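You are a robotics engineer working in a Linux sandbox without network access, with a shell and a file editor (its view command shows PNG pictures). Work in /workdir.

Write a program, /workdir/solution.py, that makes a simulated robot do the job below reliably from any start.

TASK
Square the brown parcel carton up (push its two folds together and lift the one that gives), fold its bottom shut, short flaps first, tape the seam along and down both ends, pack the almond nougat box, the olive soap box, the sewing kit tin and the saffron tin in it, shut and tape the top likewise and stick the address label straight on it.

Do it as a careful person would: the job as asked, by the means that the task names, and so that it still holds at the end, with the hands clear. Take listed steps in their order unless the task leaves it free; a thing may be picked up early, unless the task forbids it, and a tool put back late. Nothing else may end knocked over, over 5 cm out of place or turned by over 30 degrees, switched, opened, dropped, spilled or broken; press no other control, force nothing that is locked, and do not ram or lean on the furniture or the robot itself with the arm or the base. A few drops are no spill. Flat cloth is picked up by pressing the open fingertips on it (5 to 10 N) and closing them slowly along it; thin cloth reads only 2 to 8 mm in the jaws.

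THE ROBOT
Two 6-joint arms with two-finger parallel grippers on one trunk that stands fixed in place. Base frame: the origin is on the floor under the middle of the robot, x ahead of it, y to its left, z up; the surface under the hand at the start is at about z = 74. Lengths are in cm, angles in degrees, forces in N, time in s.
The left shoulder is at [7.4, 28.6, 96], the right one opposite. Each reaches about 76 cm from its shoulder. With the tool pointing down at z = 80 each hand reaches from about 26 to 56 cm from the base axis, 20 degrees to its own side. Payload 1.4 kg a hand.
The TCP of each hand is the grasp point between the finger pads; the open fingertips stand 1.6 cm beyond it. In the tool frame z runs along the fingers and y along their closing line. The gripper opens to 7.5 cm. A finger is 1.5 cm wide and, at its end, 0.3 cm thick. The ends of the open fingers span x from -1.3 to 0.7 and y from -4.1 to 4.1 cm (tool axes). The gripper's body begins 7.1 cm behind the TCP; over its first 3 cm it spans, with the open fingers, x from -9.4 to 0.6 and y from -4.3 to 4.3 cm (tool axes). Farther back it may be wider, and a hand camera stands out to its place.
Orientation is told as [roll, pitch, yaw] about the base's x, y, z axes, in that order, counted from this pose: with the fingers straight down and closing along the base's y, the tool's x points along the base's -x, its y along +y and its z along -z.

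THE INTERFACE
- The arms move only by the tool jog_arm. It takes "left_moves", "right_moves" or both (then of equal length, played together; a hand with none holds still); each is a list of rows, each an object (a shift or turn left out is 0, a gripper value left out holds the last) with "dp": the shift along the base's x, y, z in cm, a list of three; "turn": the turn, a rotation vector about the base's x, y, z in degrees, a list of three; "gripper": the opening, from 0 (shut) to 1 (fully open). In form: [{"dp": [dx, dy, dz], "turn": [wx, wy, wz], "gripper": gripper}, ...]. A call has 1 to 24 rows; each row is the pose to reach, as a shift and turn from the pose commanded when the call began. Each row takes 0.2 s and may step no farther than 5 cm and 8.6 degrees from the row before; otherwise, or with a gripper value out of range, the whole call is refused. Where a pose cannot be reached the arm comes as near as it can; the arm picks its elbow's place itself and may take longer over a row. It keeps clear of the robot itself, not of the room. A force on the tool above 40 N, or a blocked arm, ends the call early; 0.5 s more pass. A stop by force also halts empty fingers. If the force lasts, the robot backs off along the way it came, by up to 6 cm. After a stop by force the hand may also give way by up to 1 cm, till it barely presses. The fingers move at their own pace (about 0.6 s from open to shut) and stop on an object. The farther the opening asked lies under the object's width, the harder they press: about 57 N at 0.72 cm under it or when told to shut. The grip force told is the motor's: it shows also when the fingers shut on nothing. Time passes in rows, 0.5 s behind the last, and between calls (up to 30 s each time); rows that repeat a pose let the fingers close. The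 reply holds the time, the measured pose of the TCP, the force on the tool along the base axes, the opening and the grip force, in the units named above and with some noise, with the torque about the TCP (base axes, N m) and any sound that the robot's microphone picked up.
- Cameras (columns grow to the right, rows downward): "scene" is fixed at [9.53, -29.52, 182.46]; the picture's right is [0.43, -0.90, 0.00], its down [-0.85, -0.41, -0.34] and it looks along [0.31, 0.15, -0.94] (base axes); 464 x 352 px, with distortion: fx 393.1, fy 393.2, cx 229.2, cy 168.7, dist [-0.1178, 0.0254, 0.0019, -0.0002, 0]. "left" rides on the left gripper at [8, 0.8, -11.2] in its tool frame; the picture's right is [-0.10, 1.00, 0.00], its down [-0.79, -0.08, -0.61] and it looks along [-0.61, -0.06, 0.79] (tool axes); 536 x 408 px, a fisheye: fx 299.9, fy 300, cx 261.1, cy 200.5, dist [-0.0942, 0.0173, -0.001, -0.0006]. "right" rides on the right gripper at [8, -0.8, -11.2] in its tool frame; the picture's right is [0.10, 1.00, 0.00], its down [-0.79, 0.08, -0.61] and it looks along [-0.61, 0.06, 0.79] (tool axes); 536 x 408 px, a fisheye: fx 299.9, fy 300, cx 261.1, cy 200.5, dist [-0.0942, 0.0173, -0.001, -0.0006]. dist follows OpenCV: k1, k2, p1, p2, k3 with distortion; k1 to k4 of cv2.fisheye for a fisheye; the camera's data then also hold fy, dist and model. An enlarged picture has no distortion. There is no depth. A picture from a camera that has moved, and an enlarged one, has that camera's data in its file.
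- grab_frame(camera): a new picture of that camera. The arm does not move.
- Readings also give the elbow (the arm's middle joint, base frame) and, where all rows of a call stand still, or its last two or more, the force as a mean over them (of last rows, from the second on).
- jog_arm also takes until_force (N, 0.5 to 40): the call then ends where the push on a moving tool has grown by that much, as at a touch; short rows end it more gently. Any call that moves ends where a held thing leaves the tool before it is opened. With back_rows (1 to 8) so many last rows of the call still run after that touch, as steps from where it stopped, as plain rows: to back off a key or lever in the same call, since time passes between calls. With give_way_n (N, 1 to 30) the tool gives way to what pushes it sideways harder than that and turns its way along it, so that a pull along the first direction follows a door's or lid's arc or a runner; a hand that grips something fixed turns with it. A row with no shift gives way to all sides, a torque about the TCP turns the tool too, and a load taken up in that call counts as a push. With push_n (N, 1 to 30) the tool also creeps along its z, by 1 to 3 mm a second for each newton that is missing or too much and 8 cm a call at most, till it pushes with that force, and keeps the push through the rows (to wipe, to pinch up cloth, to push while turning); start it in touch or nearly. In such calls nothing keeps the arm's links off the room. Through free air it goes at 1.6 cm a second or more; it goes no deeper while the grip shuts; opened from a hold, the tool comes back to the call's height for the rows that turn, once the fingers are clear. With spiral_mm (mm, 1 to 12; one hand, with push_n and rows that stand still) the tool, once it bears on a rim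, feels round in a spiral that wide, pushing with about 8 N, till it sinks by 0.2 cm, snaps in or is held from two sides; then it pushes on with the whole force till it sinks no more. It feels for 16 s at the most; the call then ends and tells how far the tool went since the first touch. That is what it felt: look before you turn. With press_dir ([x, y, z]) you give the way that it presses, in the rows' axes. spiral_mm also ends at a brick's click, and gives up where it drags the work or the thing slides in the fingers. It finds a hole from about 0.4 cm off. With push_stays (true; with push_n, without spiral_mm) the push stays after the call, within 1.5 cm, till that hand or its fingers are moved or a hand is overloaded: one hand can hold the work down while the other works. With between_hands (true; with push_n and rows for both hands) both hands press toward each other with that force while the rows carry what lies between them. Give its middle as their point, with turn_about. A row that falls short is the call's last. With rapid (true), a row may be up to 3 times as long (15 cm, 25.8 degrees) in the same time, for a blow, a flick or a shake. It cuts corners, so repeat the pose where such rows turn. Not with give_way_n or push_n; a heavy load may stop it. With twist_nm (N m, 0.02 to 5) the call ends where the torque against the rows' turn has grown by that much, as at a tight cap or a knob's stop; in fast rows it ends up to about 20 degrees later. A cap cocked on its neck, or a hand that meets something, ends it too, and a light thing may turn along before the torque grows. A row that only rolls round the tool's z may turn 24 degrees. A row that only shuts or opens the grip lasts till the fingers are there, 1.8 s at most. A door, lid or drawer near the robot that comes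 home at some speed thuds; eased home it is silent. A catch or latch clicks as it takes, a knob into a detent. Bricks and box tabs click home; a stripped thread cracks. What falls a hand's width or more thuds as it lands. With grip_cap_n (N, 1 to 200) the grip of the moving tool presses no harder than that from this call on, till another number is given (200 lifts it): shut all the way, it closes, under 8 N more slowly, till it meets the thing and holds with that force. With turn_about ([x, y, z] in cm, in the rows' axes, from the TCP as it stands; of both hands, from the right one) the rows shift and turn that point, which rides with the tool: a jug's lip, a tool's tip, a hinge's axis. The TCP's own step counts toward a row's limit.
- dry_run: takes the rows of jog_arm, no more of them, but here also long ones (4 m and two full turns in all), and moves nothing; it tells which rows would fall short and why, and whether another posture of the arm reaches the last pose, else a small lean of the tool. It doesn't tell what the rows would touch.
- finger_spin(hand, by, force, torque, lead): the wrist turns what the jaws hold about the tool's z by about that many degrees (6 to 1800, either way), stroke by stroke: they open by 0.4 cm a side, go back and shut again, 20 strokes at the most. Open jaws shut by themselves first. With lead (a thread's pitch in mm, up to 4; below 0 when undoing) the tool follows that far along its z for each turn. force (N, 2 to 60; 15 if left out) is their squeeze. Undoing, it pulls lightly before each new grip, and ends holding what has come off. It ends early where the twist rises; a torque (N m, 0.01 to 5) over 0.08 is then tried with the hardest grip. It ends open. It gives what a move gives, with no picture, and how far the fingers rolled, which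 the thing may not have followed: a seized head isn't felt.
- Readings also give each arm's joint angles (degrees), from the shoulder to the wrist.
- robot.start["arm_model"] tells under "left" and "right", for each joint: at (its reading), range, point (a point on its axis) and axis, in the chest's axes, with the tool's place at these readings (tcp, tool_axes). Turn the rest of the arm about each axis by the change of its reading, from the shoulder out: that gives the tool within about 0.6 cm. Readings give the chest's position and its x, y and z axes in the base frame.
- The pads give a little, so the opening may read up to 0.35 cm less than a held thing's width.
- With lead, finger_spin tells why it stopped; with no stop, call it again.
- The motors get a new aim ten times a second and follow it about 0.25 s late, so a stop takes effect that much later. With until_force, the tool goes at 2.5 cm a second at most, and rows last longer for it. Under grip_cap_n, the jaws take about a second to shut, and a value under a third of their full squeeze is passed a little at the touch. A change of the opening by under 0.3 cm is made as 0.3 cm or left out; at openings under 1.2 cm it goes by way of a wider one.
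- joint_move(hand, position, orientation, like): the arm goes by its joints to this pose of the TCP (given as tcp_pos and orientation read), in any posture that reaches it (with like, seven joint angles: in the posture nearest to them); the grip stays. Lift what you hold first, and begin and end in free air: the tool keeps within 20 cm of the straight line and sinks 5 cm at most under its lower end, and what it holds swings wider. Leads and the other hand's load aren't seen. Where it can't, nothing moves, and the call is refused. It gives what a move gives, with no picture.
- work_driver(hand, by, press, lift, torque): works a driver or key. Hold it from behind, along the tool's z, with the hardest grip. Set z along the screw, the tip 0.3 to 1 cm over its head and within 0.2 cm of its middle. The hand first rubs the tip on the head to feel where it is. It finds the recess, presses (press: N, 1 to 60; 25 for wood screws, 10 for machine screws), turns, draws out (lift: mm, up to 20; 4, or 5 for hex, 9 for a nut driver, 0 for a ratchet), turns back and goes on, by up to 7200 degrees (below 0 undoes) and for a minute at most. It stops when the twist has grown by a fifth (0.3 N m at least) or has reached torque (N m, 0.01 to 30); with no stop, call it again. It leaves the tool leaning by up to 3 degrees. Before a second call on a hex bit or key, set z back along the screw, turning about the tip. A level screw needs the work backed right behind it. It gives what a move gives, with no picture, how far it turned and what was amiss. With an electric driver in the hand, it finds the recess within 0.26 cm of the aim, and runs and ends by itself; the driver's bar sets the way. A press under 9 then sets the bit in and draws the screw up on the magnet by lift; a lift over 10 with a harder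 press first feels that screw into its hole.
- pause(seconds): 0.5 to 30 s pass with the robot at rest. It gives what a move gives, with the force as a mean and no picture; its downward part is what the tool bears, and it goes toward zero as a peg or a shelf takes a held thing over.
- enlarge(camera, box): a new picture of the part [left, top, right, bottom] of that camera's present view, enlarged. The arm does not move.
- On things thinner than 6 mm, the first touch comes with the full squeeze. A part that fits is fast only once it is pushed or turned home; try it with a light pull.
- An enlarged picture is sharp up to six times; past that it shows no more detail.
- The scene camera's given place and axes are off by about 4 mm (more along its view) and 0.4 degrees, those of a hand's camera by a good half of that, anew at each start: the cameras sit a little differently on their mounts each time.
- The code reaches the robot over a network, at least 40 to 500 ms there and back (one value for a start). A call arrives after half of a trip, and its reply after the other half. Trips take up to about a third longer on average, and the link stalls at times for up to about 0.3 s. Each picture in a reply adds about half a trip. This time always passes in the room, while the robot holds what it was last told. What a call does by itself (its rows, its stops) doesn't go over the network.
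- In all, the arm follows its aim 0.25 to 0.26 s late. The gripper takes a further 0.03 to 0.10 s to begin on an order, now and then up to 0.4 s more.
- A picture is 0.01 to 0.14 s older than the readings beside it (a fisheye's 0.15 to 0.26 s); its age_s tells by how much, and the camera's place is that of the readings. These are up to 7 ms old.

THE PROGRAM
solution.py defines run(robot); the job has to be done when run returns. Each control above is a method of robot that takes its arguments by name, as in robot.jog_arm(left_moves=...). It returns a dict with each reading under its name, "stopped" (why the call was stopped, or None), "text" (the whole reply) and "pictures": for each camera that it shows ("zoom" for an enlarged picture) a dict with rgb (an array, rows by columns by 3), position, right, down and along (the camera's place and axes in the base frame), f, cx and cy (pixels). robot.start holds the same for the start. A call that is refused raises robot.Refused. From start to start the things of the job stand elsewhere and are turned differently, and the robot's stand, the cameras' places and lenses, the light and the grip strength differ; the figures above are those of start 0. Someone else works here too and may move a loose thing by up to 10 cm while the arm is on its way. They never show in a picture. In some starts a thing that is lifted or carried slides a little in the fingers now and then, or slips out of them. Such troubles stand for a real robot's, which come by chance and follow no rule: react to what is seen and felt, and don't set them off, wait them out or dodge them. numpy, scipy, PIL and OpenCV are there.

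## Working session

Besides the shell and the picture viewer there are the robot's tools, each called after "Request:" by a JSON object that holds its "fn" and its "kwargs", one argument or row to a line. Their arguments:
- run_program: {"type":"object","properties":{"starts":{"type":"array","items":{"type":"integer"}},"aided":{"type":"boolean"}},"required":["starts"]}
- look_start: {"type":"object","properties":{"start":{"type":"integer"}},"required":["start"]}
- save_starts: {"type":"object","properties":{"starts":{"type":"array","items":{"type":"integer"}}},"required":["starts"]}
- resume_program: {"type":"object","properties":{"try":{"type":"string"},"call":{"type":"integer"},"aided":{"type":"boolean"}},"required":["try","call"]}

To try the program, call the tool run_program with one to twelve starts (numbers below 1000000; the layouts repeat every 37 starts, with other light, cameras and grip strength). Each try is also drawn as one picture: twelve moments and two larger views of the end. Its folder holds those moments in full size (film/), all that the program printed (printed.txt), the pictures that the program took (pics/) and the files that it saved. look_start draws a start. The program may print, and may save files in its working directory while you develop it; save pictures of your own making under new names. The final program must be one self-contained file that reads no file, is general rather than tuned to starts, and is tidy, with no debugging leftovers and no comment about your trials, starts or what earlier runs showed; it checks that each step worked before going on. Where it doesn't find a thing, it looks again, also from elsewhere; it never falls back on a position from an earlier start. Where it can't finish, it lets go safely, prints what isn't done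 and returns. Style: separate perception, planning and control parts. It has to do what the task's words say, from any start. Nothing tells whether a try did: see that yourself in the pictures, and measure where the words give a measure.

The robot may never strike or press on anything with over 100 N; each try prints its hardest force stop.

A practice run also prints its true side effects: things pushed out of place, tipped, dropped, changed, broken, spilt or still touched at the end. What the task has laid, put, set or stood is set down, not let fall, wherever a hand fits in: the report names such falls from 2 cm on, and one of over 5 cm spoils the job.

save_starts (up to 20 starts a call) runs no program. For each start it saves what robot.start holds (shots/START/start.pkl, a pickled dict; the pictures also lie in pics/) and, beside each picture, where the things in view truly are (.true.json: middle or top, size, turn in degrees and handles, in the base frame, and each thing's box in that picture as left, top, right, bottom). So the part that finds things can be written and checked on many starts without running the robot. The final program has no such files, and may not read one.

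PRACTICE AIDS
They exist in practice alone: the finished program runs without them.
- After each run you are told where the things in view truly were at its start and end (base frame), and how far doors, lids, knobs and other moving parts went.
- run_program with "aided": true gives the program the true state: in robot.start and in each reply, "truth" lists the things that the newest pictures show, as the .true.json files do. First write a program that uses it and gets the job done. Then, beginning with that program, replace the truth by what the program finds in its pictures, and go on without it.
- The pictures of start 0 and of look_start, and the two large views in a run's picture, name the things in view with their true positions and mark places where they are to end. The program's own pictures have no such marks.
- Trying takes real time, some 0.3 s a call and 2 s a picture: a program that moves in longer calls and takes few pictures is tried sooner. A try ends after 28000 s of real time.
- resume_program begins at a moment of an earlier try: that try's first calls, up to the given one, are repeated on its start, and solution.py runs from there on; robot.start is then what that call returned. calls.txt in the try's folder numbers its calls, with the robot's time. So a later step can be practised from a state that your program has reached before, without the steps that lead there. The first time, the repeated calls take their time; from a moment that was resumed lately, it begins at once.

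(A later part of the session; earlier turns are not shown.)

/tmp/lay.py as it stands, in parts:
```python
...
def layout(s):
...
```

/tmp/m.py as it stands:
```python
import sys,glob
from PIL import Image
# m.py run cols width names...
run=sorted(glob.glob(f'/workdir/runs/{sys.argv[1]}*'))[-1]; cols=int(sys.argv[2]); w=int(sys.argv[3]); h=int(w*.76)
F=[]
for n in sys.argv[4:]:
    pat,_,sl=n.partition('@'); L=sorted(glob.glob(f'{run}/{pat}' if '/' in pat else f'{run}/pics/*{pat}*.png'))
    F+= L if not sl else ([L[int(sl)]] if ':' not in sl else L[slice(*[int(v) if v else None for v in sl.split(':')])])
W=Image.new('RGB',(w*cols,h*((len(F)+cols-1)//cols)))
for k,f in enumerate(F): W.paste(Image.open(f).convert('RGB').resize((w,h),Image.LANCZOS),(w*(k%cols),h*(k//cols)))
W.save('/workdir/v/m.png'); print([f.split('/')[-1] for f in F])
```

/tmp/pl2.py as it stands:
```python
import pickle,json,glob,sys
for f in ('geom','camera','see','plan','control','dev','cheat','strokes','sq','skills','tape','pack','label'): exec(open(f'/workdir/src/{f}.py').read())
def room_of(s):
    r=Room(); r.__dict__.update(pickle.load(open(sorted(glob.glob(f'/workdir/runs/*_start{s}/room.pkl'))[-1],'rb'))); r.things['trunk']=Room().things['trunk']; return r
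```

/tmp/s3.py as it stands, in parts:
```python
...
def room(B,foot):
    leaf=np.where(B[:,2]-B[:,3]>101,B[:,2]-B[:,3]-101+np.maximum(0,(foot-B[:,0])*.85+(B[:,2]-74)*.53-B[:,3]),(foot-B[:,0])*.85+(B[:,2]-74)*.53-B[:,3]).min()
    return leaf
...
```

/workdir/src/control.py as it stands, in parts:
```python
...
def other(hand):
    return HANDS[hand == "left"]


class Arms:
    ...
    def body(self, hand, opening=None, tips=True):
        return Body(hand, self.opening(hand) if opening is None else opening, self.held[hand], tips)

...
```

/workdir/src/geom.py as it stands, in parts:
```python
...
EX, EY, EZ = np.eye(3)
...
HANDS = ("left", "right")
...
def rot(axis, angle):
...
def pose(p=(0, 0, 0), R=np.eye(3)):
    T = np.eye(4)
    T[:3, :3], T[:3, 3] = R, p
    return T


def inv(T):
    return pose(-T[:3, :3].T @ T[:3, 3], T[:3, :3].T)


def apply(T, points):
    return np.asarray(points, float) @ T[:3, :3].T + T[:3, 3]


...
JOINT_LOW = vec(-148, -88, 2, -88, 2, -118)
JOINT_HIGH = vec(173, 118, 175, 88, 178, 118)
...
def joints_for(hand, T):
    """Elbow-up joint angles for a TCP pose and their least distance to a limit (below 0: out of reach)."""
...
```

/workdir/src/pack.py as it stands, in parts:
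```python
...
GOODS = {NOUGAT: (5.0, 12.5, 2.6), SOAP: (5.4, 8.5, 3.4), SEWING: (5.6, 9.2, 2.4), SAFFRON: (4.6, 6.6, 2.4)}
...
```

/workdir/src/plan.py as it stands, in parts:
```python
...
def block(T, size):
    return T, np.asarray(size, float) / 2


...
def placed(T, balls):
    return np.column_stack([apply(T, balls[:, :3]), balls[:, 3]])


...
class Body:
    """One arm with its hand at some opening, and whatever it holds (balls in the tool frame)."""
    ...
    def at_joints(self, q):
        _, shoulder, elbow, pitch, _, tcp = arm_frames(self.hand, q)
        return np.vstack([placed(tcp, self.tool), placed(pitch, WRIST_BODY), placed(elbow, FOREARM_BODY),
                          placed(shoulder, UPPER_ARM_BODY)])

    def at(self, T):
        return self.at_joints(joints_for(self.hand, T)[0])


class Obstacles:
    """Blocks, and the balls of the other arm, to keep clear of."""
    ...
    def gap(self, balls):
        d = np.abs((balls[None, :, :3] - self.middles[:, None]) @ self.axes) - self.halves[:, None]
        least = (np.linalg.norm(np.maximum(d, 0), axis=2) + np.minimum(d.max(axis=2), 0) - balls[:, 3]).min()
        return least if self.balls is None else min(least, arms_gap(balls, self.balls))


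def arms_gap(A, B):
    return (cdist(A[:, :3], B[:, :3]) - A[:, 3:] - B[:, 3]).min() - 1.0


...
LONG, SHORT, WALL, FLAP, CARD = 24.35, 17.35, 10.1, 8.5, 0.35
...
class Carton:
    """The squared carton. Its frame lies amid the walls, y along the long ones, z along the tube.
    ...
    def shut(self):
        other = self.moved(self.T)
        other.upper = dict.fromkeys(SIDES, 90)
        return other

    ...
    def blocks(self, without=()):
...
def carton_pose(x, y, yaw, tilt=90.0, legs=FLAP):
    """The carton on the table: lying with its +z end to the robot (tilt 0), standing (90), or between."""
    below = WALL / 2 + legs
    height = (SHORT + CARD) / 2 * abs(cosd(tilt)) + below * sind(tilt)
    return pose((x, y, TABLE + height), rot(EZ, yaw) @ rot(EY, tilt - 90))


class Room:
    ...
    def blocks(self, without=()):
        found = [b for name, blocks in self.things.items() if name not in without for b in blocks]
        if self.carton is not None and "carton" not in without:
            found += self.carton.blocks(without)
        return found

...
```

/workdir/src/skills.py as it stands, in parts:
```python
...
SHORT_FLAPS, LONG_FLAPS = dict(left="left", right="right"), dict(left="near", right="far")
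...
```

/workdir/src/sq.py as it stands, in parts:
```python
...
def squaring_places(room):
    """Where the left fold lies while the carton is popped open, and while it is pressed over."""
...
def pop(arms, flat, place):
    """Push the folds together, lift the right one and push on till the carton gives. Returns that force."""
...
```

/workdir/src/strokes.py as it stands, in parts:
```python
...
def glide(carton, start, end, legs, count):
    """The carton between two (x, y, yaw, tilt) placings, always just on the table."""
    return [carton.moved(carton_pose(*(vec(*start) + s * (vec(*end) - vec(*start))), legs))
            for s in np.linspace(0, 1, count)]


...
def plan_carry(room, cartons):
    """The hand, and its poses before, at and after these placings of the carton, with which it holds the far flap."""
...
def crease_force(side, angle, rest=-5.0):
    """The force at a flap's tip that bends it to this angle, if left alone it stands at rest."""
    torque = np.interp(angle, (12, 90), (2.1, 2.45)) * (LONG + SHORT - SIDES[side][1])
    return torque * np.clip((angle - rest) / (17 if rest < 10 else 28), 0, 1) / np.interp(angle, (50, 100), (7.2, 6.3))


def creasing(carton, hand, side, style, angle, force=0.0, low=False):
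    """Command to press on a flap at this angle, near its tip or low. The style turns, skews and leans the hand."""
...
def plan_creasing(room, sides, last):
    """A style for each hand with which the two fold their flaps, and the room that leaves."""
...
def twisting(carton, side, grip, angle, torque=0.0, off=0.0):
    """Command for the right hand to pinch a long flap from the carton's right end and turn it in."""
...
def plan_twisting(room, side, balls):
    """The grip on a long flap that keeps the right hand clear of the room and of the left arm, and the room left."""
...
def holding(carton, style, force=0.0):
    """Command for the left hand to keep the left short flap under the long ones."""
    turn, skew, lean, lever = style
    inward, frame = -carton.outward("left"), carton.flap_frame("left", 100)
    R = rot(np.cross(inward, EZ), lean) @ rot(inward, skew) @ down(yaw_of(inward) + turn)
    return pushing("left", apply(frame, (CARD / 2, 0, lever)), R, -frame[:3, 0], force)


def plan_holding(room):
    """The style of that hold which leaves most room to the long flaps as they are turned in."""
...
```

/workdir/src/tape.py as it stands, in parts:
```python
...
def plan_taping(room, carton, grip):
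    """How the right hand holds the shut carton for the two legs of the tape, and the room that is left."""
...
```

View /workdir/v/m.png

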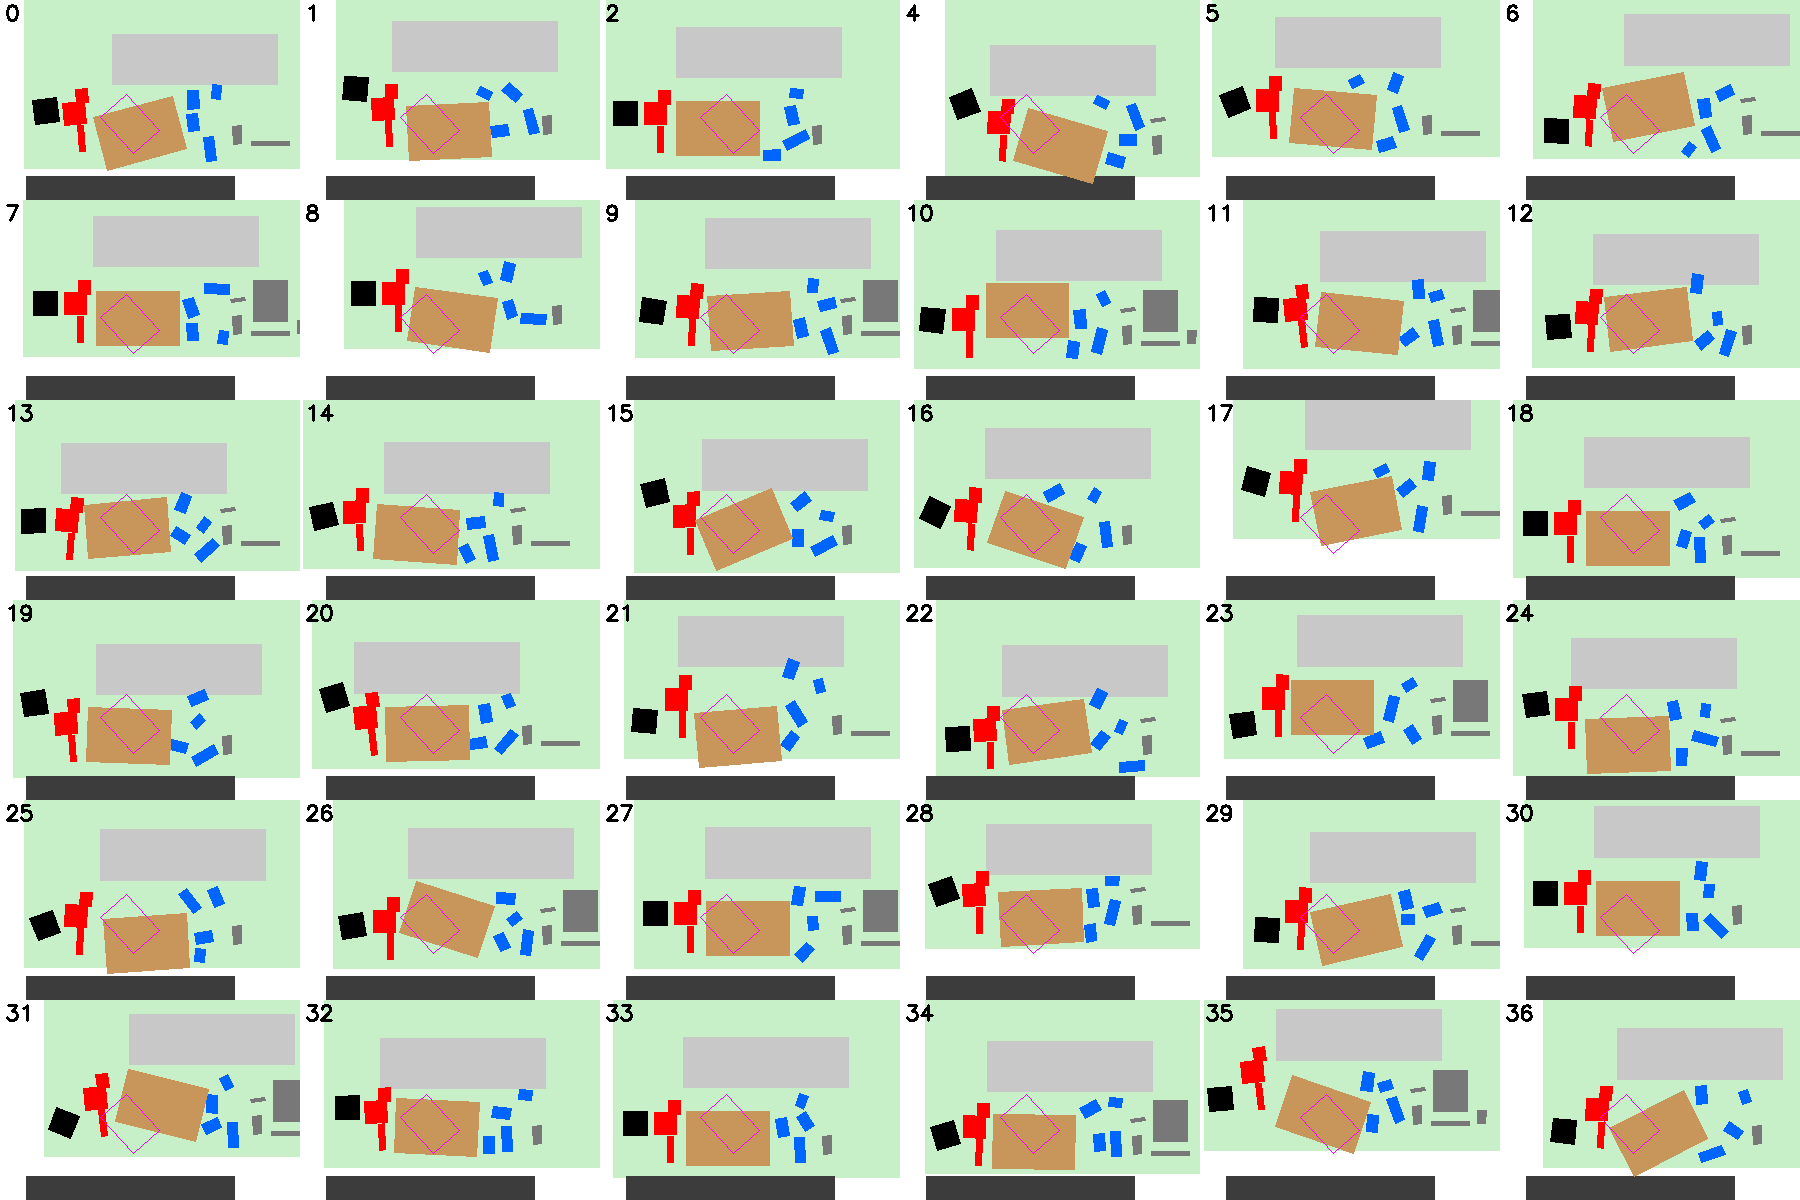

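```bash
cd /workdir; cat >> /tmp/lay.py <<'E'
_truth=truth
def truth(s):
    T=_truth(s)
    if s%37==3 and 'red tape gun' not in T: T['red tape gun']=dict(centre=[55.,32.5,76.9],yaw=0.)
    return T
E
cat > /tmp/spot.py <<'E'
def work_spot(room):
    """Where the carton stands to be folded, packed and taped: (x, y, yaw, tilt)."""
    gripping = block(room.gun @ pose((-9.7, -1.7, 14)), (20, 12, 20))
    around = Obstacles(room.blocks(("table", "trunk", "carton")) + [gripping])
    outline = np.array([(x, y, z, 0) for x in np.linspace(-1, 1, 7) * SHORT / 2 for y in np.linspace(-1, 1, 9) * LONG / 2
                        for z in (-12, -5, 5) if max(abs(x) / SHORT, abs(y) / LONG) > 0.49])

    def spot(x, y):
        return x, y, np.interp(y, (-7, 2), (-56, -47)), 90

    def rating(place):
        balls = placed(carton_pose(*place), outline)
        overhang = max(room.near + 0.5 - balls[:, 0].min(), 0)
        return (min(around.gap(balls), 2.5) - 0.35 * overhang - abs(place[0] - 43) / 4 - max(place[0] - 46, 0) / 4
                - abs(place[1] - 3) / 8 - max(-3 - place[1], 0) / 4)

    return max((spot(x, y) for x in np.arange(38.0, 50) for y in np.arange(-10.0, 12)), key=rating)
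E
cat > /tmp/t19.py <<'E'
exec(open('/tmp/lay.py').read()); exec(open('/tmp/spot.py').read())
import io,contextlib
grip=pose((-10.6,-1.7,-1.2),rot(EY,-10))
for s in range(int(sys.argv[1]),37,2):
    r=layout(s); sp=work_spot(r); st,en=squaring_places(r); o=f'{s:2d} spot {np.round(sp[:3])} sq {st[:2]} {en[1]}'
    ob=Obstacles(r.blocks(('table','carton')))
    g=[max(ob.gap(np.array([[*apply(r.flat,(d,sg*(20.6+1.1),1)),0]])) for d in (0,-2,2,-4,4)) for sg in (1,-1)]; o+=f' gaps {np.round(g,1)}'
    with contextlib.redirect_stdout(io.StringIO()):
        r.carton=Carton(carton_pose(en[0],en[1]-12,0,0))
        o+=f' carry {plan_carry(r,glide(r.carton,(en[0],en[1]-12,0,0),sp,FLAP,10))[2]:.1f}'
        r.carton=Carton(carton_pose(*sp))
        o+=f' short {plan_creasing(r,SHORT_FLAPS,140)[1]:.1f}'; r.carton.upper.update(left=98,right=98)
        o+=f' long {plan_creasing(r,LONG_FLAPS,100)[1]:.1f}'
        gun=r.things.pop('gun'); o+=f' tape {np.round(plan_taping(r,r.carton.shut(),grip)[2],1)}'
        r.carton=Carton(carton_pose(*sp,CARD),0,90)
        o+=f' tape {np.round(plan_taping(r,r.carton.shut(),grip)[2],1)}'; r.things['gun']=gun
    print(o,flush=True)
E
time (python3 /tmp/t19.py 0 > /tmp/o1 & python3 /tmp/t19.py 1 > /tmp/o2; wait); sort -n /tmp/o1 /tmp/o2
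```

```text
 0 spot [ 43.   1. -48.] sq [41. 10.] 10.0 gaps [7.4 3.6] carry 1.2 short -1.4 long 1.5 tape [3.2 2.5 0.8] tape [2.7 3.3 1.1]
 1 spot [ 43.  -3. -52.] sq [41.  7.] 7.0 gaps [6.8 2.8] carry 1.5 short -1.3 long 1.8 tape [2.8 2.6 0.6] tape [2.7 3.4 0. ]
 2 spot [ 43.   3. -47.] sq [41. 20.] 14.0 gaps [ 5.6 13.1] carry 1.5 short -1.4 long 1.4 tape [3.3 2.4 1.2] tape [1.7 3.3 1.5]
 3 spot [ 46.   3. -47.] sq [41. 16.] 10.0 gaps [9.7 5.1] carry 1.4 short -1.3 long 1.4 tape [5.5 2.3 1.4] tape [2.3 3.2 1.5]
 4 spot [ 41.  -6. -55.] sq [41. 16.] -2.0 gaps [5.6 2.9] carry 1.2 short -1.4 long 1.9 tape [-2.1  2.8 -0.6] tape [-6.5  3.6 -2.1]
 5 spot [ 43.   3. -47.] sq [41. 15.] 10.0 gaps [6.8 9.2] carry 1.5 short -1.4 long 1.4 tape [3.3 2.4 1.2] tape [2.2 3.3 1.5]
 6 spot [ 43.  -3. -52.] sq [41.  6.] 6.0 gaps [6.5 6.2] carry 1.5 short -1.3 long 1.8 tape [2.8 2.6 0.6] tape [2.8 3.4 0. ]
 7 spot [ 43.   1. -48.] sq [41. 11.] 10.0 gaps [5.6 3.4] carry 1.2 short -1.4 long 1.5 tape [3.2 2.5 0.8] tape [2.7 3.3 1.1]
 8 spot [ 46.  -7. -56.] sq [41.  2.] 3.0 gaps [4.1 9.8] carry 1.3 short -2.0 long 1.6 tape [-0.2  2.6  0.3] tape [ 0.3  3.4 -0.3]
 9 spot [ 43.  -4. -53.] sq [41.  4.] 5.0 gaps [6.5 5.2] carry 1.5 short -1.3 long 1.8 tape [2.7 2.6 0.7] tape [ 2.7  3.4 -0.5]
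10 spot [ 43.   3. -47.] sq [41. 16.] 12.0 gaps [4.5 4.3] carry 1.5 short -1.4 long 1.4 tape [3.3 2.4 1.2] tape [2.2 3.3 1.5]
11 spot [ 43.  -8. -56.] sq [41.  1.] 1.0 gaps [5.2 5.7] carry 1.3 short -1.7 long 1.9 tape [ 2.5  2.8 -0.2] tape [ 0.3  3.5 -1.8]
12 spot [ 43.  -3. -52.] sq [41.  3.] 4.0 gaps [ 6.2 10.3] carry 1.4 short -1.3 long 1.8 tape [1.6 2.6 0.6] tape [-2.7  3.4  0. ]
13 spot [ 41.   3. -47.] sq [41. 14.] 10.0 gaps [5.5 4.3] carry 1.5 short 0.3 long 1.7 tape [0.7 2.5 1.5] tape [-3.6  3.3  1.5]
14 spot [ 42.   3. -47.] sq [41. 20.] 16.0 gaps [5.4 4.3] carry 1.5 short -0.8 long 1.4 tape [0.3 2.5 1.5] tape [-3.1  3.3  1.5]
15 spot [ 43.  -1. -50.] sq [41.  5.] 6.0 gaps [6.9 6. ] carry 1.5 short -1.3 long 1.5 tape [1.6 2.6 0.6] tape [-1.4  3.4  0.2]
16 spot [ 43.   3. -47.] sq [38. 16.] 11.0 gaps [8.7 3.2] carry 2.0 short -1.4 long 1.4 tape [3.3 2.4 1.2] tape [1.3 3.3 1.5]
17 spot [ 46.  -6. -55.] sq [42.  4.] 8.0 gaps [9.1 6.9] carry 1.5 short -1.8 long 1.5 tape [0.7 2.6 0.3] tape [ 1.2  3.4 -0.3]
18 spot [ 43.   3. -47.] sq [41. 14.] 10.0 gaps [5.6 4.6] carry 1.5 short -1.4 long 1.4 tape [1.7 2.4 1.2] tape [-2.   3.3  1.5]
19 spot [ 41.   3. -47.] sq [41. 15.] 11.0 gaps [5.  5.1] carry 1.5 short 0.3 long 1.7 tape [1.5 2.5 1.5] tape [0.6 3.3 1.5]
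20 spot [ 42.   3. -47.] sq [41. 16.] 11.0 gaps [4.4 5.3] carry 1.5 short -0.8 long 1.4 tape [0.2 2.5 1.5] tape [-4.1  3.3  1.5]
21 spot [ 43.   0. -49.] sq [41. 11.] 10.0 gaps [7.3 6.1] carry 1.5 short -1.3 long 1.5 tape [3.1 2.5 0.8] tape [2.8 3.3 0.7]
22 spot [ 39.   0. -49.] sq [41.  5.] 6.0 gaps [5.  7.8] carry 1.5 short 0.2 long 2.1 tape [-0.1  2.7  0.9] tape [-0.2  3.5  0.2]
23 spot [ 43.   2. -47.] sq [41. 13.] 12.0 gaps [3.6 6.4] carry 1.5 short -1.4 long 1.5 tape [3.3 2.4 0.8] tape [2.5 3.3 0.9]
24 spot [ 43.   3. -47.] sq [41. 14.] 10.0 gaps [6.2 7.1] carry 1.5 short -1.4 long 1.4 tape [1.2 2.4 1.2] tape [-3.2  3.3  1.5]
25 spot [ 43.   3. -47.] sq [41.  9.] 9.0 gaps [10.8  2.9] carry 2.0 short -1.4 long 1.4 tape [3.3 2.4 1.2] tape [2.2 3.3 1.5]
26 spot [ 43.   0. -49.] sq [41.  5.] 6.0 gaps [4.6 5.7] carry 1.5 short -1.3 long 1.5 tape [3.1 2.5 0.8] tape [2.8 3.3 0.7]
27 spot [ 43.  -2. -51.] sq [41.  4.] 5.0 gaps [5.6 8.8] carry 1.5 short -1.3 long 1.7 tape [2.9 2.6 0.6] tape [2.3 3.4 0.4]
28 spot [ 46.   2. -47.] sq [41. 12.] 10.0 gaps [7.9 4.2] carry 1.4 short -1.3 long 1.4 tape [4.6 2.3 1.3] tape [0.3 3.2 1.4]
29 spot [ 43.  -7. -56.] sq [41. -1.] 0.0 gaps [6.1 2.6] carry 1.3 short -1.7 long 1.9 tape [ 1.4  2.7 -0.2] tape [-2.6  3.5 -1.4]
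30 spot [ 46.   1. -48.] sq [41. 11.] 10.0 gaps [5.6 7.3] carry 1.4 short -1.3 long 1.5 tape [5.2 2.4 1.3] tape [2.7 3.2 0.8]
31 spot [ 43.  -9. -56.] sq [41.  1.] 2.0 gaps [6.8 1.9] carry 1.3 short -1.7 long 1.8 tape [ 2.5  2.8 -0.6] tape [ 2.5  3.5 -2. ]
32 spot [ 43.   1. -48.] sq [41.  9.] 10.0 gaps [4.1 6.1] carry 1.2 short -1.4 long 1.5 tape [0.9 2.5 0.8] tape [-3.5  3.3  1.1]
33 spot [ 43.   3. -47.] sq [41. 14.] 10.0 gaps [5.6 5.6] carry 1.5 short -1.4 long 1.4 tape [1.7 2.4 1.2] tape [-2.1  3.3  1.5]
34 spot [ 42.   3. -47.] sq [41. 10.] 10.0 gaps [4.1 8.9] carry 1.5 short -0.8 long 1.4 tape [1.3 2.5 1.5] tape [-2.   3.3  1.5]
35 spot [ 45.   3. -47.] sq [41. 22.] 12.0 gaps [10.8  3.3] carry 2.0 short -1.3 long 1.4 tape [4.8 2.3 1.4] tape [2.3 3.2 1.3]
36 spot [ 44.  -7. -56.] sq [41. 18.] -1.0 gaps [9.6 8.3] carry 1.3 short -1.7 long 1.9 tape [2.6 2.7 0.1] tape [ 0.1  3.5 -0.7]
real	5m41.331s
user	10m28.903s
sys	0m14.329s
```

```bash
cd /workdir; cat >> /tmp/pl2.py <<'E'
def why(body,T,room,without=(),balls=None,carton=None):
    q,sp=joints_for(body.hand,T); lim=np.minimum(q-JOINT_LOW,JOINT_HIGH-q); B=body.at_joints(q)
    out=[(round(sp/4,1),'j'+(str(np.argmin(lim)+1) if lim.min()<=sp+1e-6 else 'R'))]
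    c=carton or room.carton
    items=[(k,b) for k,bs in room.things.items() if k not in without for b in bs]+([(f'c{i}',b) for i,b in enumerate(c.blocks(without))] if c is not None and 'carton' not in without else [])
    for k,b in items:
        o=Obstacles([b]); g=[o.gap(B[i:i+1]) for i in range(len(B))] if o.gap(B)<1.5 else [o.gap(B)]
        out.append((round(min(g),1),k+str(np.round(apply(inv(T),B[np.argmin(g),:3])).astype(int).tolist())))
    if balls is not None: out.append((round(arms_gap(B,balls),1),'arm'))
    return [(float(a),b) for a,b in sorted(out)[:2]]
E
cat > /tmp/t20.py <<'E'
exec(open('/tmp/lay.py').read())
r=layout(7)
for sp in ((43,1,-48),(41,3,-47),(46,-7,-56)):
    r.carton=c=Carton(carton_pose(*sp)); st,m=plan_creasing(r,SHORT_FLAPS,140); print(sp,st,m)
    for h in HANDS:
        for ang,low in [(-40, False), (5, True), (15, False)] + [(angle, False) for angle in np.linspace(50, 140, 4)]:
            T=creasing(c,h,h,st[h],ang,.25*crease_force(h,ang),low); O=Body(other(h),tips=False).at(creasing(c,other(h),other(h),st[other(h)],ang,crease_force(h,ang),low))
            w=why(Body(h,tips=False),T,r,('left','right') if ang>0 else (),O)
            if w[0][0]<1: print('  ',h,ang,w)
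E
python3 /tmp/t20.py
```

```text
(43, 1, -48) {'left': (60, 40, 45, 35), 'right': (0, 0, 45, 35)} -1.3655987086245545
   left -40 [(-1.0, 'jR'), (4.9, 'c1[1, -2, -1]')]
   left 80.0 [(-1.4, 'c8[1, 0, -12]'), (4.2, 'c0[1, -1, -1]')]
   left 110.0 [(-1.3, 'c8[1, 0, -12]'), (2.1, 'c0[1, -1, -2]')]
   left 140.0 [(-1.3, 'c8[1, 0, -12]'), (0.3, 'c0[1, 2, -6]')]
(41, 3, -47) {'left': (20, 25, 22, 35), 'right': (0, 0, 45, 35)} 0.27324595038877675
   left -40 [(0.6, 'j4'), (3.6, 'c1[1, -1, -1]')]
   left 80.0 [(0.7, 'c8[-1, -3, -9]'), (3.4, 'arm')]
   left 110.0 [(0.6, 'c8[-1, -3, -9]'), (3.1, 'c0[1, -1, -2]')]
   left 140.0 [(0.3, 'c8[-4, 0, -12]'), (1.4, 'c0[1, 2, -3]')]
(46, -7, -56) {'left': (-140, 40, 22, 35), 'right': (0, 0, 45, 35)} -1.951329642325966
   left -40 [(-2.0, 'jR'), (3.6, 'c10[0, 0, -1]')]
   left 5 [(0.2, 'c8[-1, 3, -9]'), (2.9, 'j6')]
   left 15 [(0.7, 'c8[-4, 2, -6]'), (2.4, 'j6')]
   left 50.0 [(-1.0, 'c8[-4, 0, -9]'), (0.6, 'j6')]
   left 80.0 [(-1.8, 'c8[-4, 0, -13]'), (-0.1, 'j6')]
   left 110.0 [(-1.6, 'c8[-4, 0, -12]'), (0.3, 'c0[-8, 0, -9]')]
   left 140.0 [(-1.3, 'c8[-4, 0, -12]'), (-1.1, 'c0[-4, 0, -9]')]
```

```bash
cd /workdir; ls runs/121_start7/pics | tail -8; ls runs/126_start7/pics | tail -4; cat runs/121_start7/printed.txt | cut -c1-210 | tail -32; python3 /tmp/m.py 121 3 600 'pics/*zoom.png@-3:'
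```

```text
386_scene.json
386_scene.png
388_scene.json
388_scene.png
392_scene.json
392_scene.png
393_zoom.json
393_zoom.png
442_scene.json
442_scene.png
445_zoom.json
445_zoom.png
[262] twisted  lt 100@[ 2.5 13.2] rt 104@[  1.2 -11.1] lw 92 ft 32@[10.5  0.3] bt 47@[-6.7  1.8] rw 92 | tips [ 3.1  6.1 -0.7] [-3.6 -8.1  4.4] F [4. 1. 7.] [ -3. -11.  16.]
  !! reach 265 left -21.1 [ 25.  64.  14. 109.  71. -96.]
  SHORT 266 left  row 4 (row 4: joint 4 at its end (1 is at the shoulder); short by 0.6 cm and 0.0 degrees)
[267] out  lt 91@[ 1.7 13.2] ft 31@[10.   0.4] bt 24@[-7.2  1.5] lw 92 rt 104@[  1.1 -11.3] rw 92 | tips [1.5 5.8 2.4] [ -3.3 -13.6   6.3] F [-6. -4. -2.] [ 0.  2. -1.]
styles {'left': (0, 0, 45, 35), 'right': (-80, -25, 35, 35)} 2.0
[271] bent 100  bt 90@[-7.2  1.5] ft 90@[10.   0.4] rt 104@[  1.1 -11.3] lt 90@[ 1.7 13.2] rw 92 lw 92 | tips [-2.  -0.2  0.7] [3.1 0.7 0.6] F [-5.  0. 14.] [ 2. -1. 13.]
[274] let go  bt 53@[-7.2  1.5] ft 53@[10.   0.4] rt 104@[  1.1 -11.3] lt 89@[ 1.7 13.2] rw 92 lw 92 | tips [-6.  -0.2  8.6] [5.2 0.7 9.8] F [ 2.  0. -2.] [-1. -2.  0.]
true box 43.9 0.6 -48.1
[283] hangs grip [-10.4  -1.6  -1.4] rv [-0.3 -5.4 -5.9] o 2.2 15.1
taping (3, (0, 30)) 7 [ 0.28  0.76 -0.58] [3.2 3.3 1. ]
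[292] -12 6 -90 -44 0 s -17.7 n -0.5 z -5.5 g -48 side 0 [('f', 87, [8.6, -0.2]), ('b', 90, [-8.7, 0.2])]
[295] -12 6 -90 -44 0 s -16.4 n -0.3 z -6.2 g -45 side 0 
[297] -12 0 -90 -44 5 s -13.6 n -0.4 z -1.6 g -44 side -0  rip snap rip
[299] -11 0 0 -32 6 s -11.2 n -0.4 z 0.9 g -33 side -0 [('f', 90, [8.6, -0.2]), ('b', 90, [-8.7, 0.2])] rip
[301] -3 0 0 -22 6 s -3.5 n -0.1 z 0.9 g -21 side 0  rip rip
[306] 4 0 0 -2 6 s 3.3 n 0.5 z 0.8 g -0 side 1  rip rip
[308] 12 0 0 20 6 s 10.5 n 0.6 z 0.9 g 24 side 1  rip rip rip
  HEARD 309 snap
[310] 16 0 0 26 5 s 14.3 n -2.5 z -3.8 g 31 side -4  snap
[312] 12 4 90 47 0 s 15.8 n 1.3 z -5.6 g 51 side 2 
[315] 12 4 90 47 0 s 16.8 n -0.0 z -5.3 g 46 side -0 
[317] 12 6 90 47 5 s 13.5 n -0.4 z -5.6 g 47 side -1  rip rip snap rip
  HEARD 318 snap
[319] 12 -9 90 15 0 s 16.5 n -1.1 z 8.3 g 13 side -3  snap
[321] -8 0 0 -8 0 s -7.3 n -1.3 z 8.5 g -13 side -3 
[327]  grip [-10.2  -1.8  -1.4] rv [-0.3 -6.  -5.6] o 2.19 52.2
[330] back grip [-10.   -1.7  -1.4] rv [ 1.2 39.3 -3.5] o 2.2 17.3
[333] nose grip [-10.6  -1.7  -1.1] rv [ 1.2 39.8 -3.2] o 2.19 51.9
[62.6  27.55 74.  ] [64.7 26.5 74. ]
[335] 45 grip [-10.4  -2.   -0.5] rv [-0.4 85.3  0.5] o 2.2 16.9
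[337] 0 grip [-9.8 -1.9  0.2] rv [ -7.1 179.5   0. ] o 2.19 17.0
true box 44.0 0.8 -48.2
['376_zoom.png', '393_zoom.png']
```

View /workdir/v/m.png

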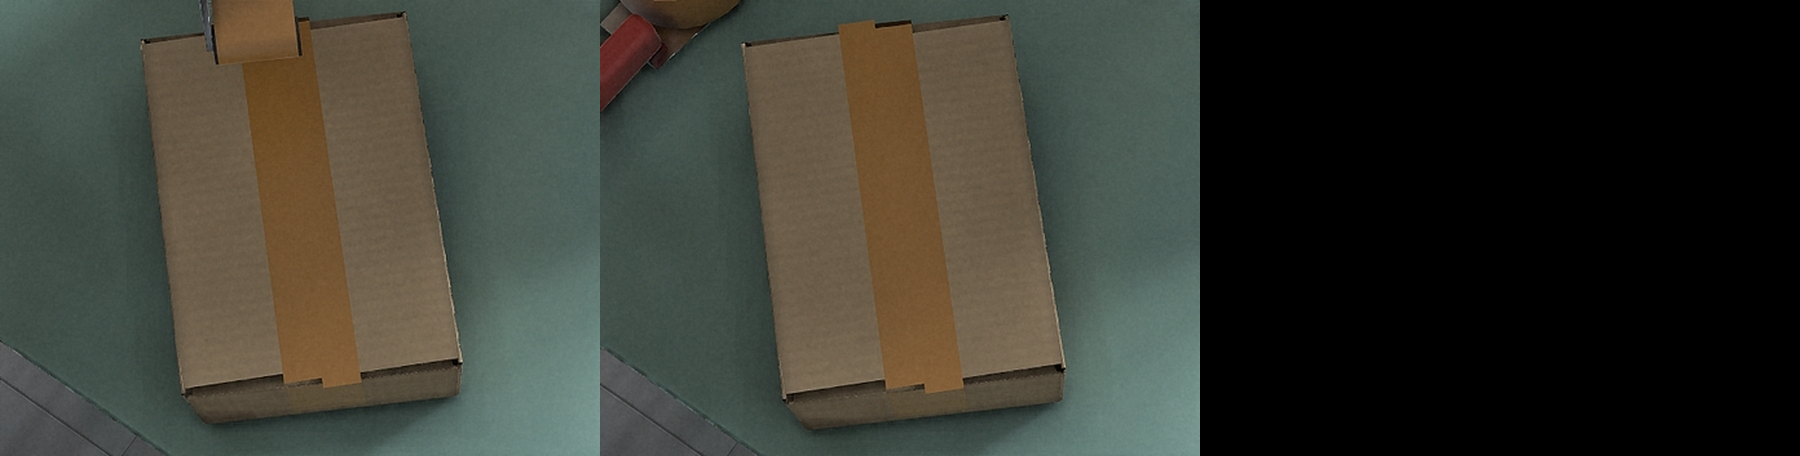

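```bash
cd /workdir; head -12 runs/121_start7/printed.txt | cut -c1-220; cat > /tmp/t21.py <<'E'
exec(open('/tmp/lay.py').read())
r=layout(7)
for k in GOODS: r.things.pop(k)
for sp in ((42.3,1,-45.6),(41,-6,-55),(46,3,-47),(40,5,-40)):
    r.carton=c=Carton(carton_pose(*sp,90,CARD),0,90); c.upper.update(left=100,right=100)
    st,m=plan_holding(r); B=Body('left').at(holding(c,st)); print(sp,st,round(m,1))
    for side in ('far','near'):
        g,m=plan_twisting(r,side,B); print(' ',side,g,round(m,1))
        for ang,off in ((0,6),(0,0),(30,0),(47,0),(60,0),(42,6)):
            T=twisting(c,side,g,ang,off=off); print('     ',ang,off,why(Body('right',2.),T,r,(side,),B),np.round(joints_for('right',T)[0])) if sp[0]==42.3 else 0
        c.upper[side]=37
E
python3 /tmp/t21.py
```

```text
styles {'left': (20, 25, 35, 35), 'right': (0, 0, 45, 35)} 0.2
hold (15, 0, 20, 6) 0.06757746032820128
[245] holds  lt 112@[-0.1 12.1] lw 91 rt 104@[  0.1 -12.3] ft 1@[ 8.7 -0.1] bt 1@[-8.7 -0. ] rw 91 | tips [-0.6  4.8 -2.4] [-0.  -4.9  5.5] F [-5. -3.  2.] [-1. -1. -2.]
far (70, -6, -1) 0.07790258511681378
[249] pinched 0.27  lt 112@[-0.1 12.2] ft 0@[ 8.7 -0.1] lw 91 rt 104@[  0.1 -12.2] bt 1@[-8.6  0.1] rw 91 | tips [-0.6  4.9 -2.4] [ 8.4 -4.5  5.7] F [-3. -1.  3.] [ 1. -2.  1.]
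[252] twisted  lt 111@[ 1.9 12. ] rt 104@[  0.6 -12.4] ft 60@[ 9.9 -0.7] lw 91 bt 1@[-7.4  0.4] rw 91 | tips [-1.6  4.9 -2.3] [ 4.5 -4.8  3. ] F [-2. -1.  2.] [1. 2. 1.]
near (60, -10, 1) 0.413959286737564
[259] pinched 0.29  lt 103@[ 2. 12.] lw 91 ft 43@[10.  -0.8] bt -2@[-7.4  0.5] rt 104@[  0.6 -12.4] rw 91 | tips [ 0.2  5.1 -1.3] [-8.5 -8.7  5.4] F [-3. -2.  4.] [-1. -2.  1.]
[262] twisted  lt 100@[ 2.5 13.2] rt 104@[  1.2 -11.1] lw 92 ft 32@[10.5  0.3] bt 47@[-6.7  1.8] rw 92 | tips [ 3.1  6.1 -0.7] [-3.6 -8.1  4.4] F [4. 1. 7.] [ -3. -11.  16.]
  !! reach 265 left -21.1 [ 25.  64.  14. 109.  71. -96.]
  SHORT 266 left  row 4 (row 4: joint 4 at its end (1 is at the shoulder); short by 0.6 cm and 0.0 degrees)
[267] out  lt 91@[ 1.7 13.2] ft 31@[10.   0.4] bt 24@[-7.2  1.5] lw 92 rt 104@[  1.1 -11.3] rw 92 | tips [1.5 5.8 2.4] [ -3.3 -13.6   6.3] F [-6. -4. -2.] [ 0.  2. -1.]
(42.3, 1, -45.6) (15, 0, 20, 6) 0.1
  far (70, -6, -1) 0.1
      0 6 [(5.8, 'trunk[1, -1, 2]'), (5.9, 'j3')] [ 16.  -6. 151. -33.  63. -11.]
      0 0 [(5.1, 'arm'), (5.2, 'c6[1, -1, 2]')] [ 21.   9. 143. -40.  68.  -8.]
      30 0 [(4.8, 'c4[1, -1, 2]'), (4.9, 'c3[1, -1, 2]')] [ 36.  11. 150. -54.  92. -31.]
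      47 0 [(1.6, 'c9[1, -1, 2]'), (2.6, 'c4[1, -1, 2]')] [ 44.  20. 152. -68. 104. -45.]
      60 0 [(0.1, 'c9[-9, 4, -7]'), (0.8, 'c3[1, 4, -7]')] [ 48.  30. 152. -82. 111. -58.]
      42 6 [(2.8, 'j3'), (4.3, 'c9[1, -1, 2]')] [ 44.   2. 164. -61. 103. -40.]
  near (60, -10, 1) 0.4
      0 6 [(4.7, 'trunk[1, -1, 2]'), (5.9, 'j3')] [ 59. -23. 152.  -8. 103.   8.]
      0 0 [(2.2, 'trunk[1, -1, 2]'), (5.0, 'c9[1, -1, 2]')] [ 56.  -5. 147. -21. 100.   6.]
      30 0 [(2.8, 'trunk[1, -1, 2]'), (3.7, 'c7[1, -1, 2]')] [ 36.  -0. 151. -33.  68.  23.]
      47 0 [(1.2, 'c7[-7, -3, -6]'), (2.8, 'c4[1, -1, 2]')] [ 27.  11. 152. -47.  53.  35.]
      60 0 [(0.4, 'c7[-7, -3, -6]'), (1.4, 'c4[1, -2, -2]')] [ 22.  23. 152. -63.  43.  48.]
      42 6 [(3.1, 'trunk[1, -1, 2]'), (3.9, 'c7[1, -1, 2]')] [ 21.  -9. 158. -30.  49.  26.]
(41, -6, -55) (30, 10, 20, 6) -0.0
  far (70, -4, -1) 0.1
  near (60, -10, 1) 0.1
(46, 3, -47) (15, 0, 10, 6) -0.0
  far (70, -10, -1) 1.2
  near (60, -10, 1) 0.4
(40, 5, -40) (0, 0, 35, 4.5) 0.2
  far (70, -6, -1) 0.1
  near (60, -10, 1) 0.4
```

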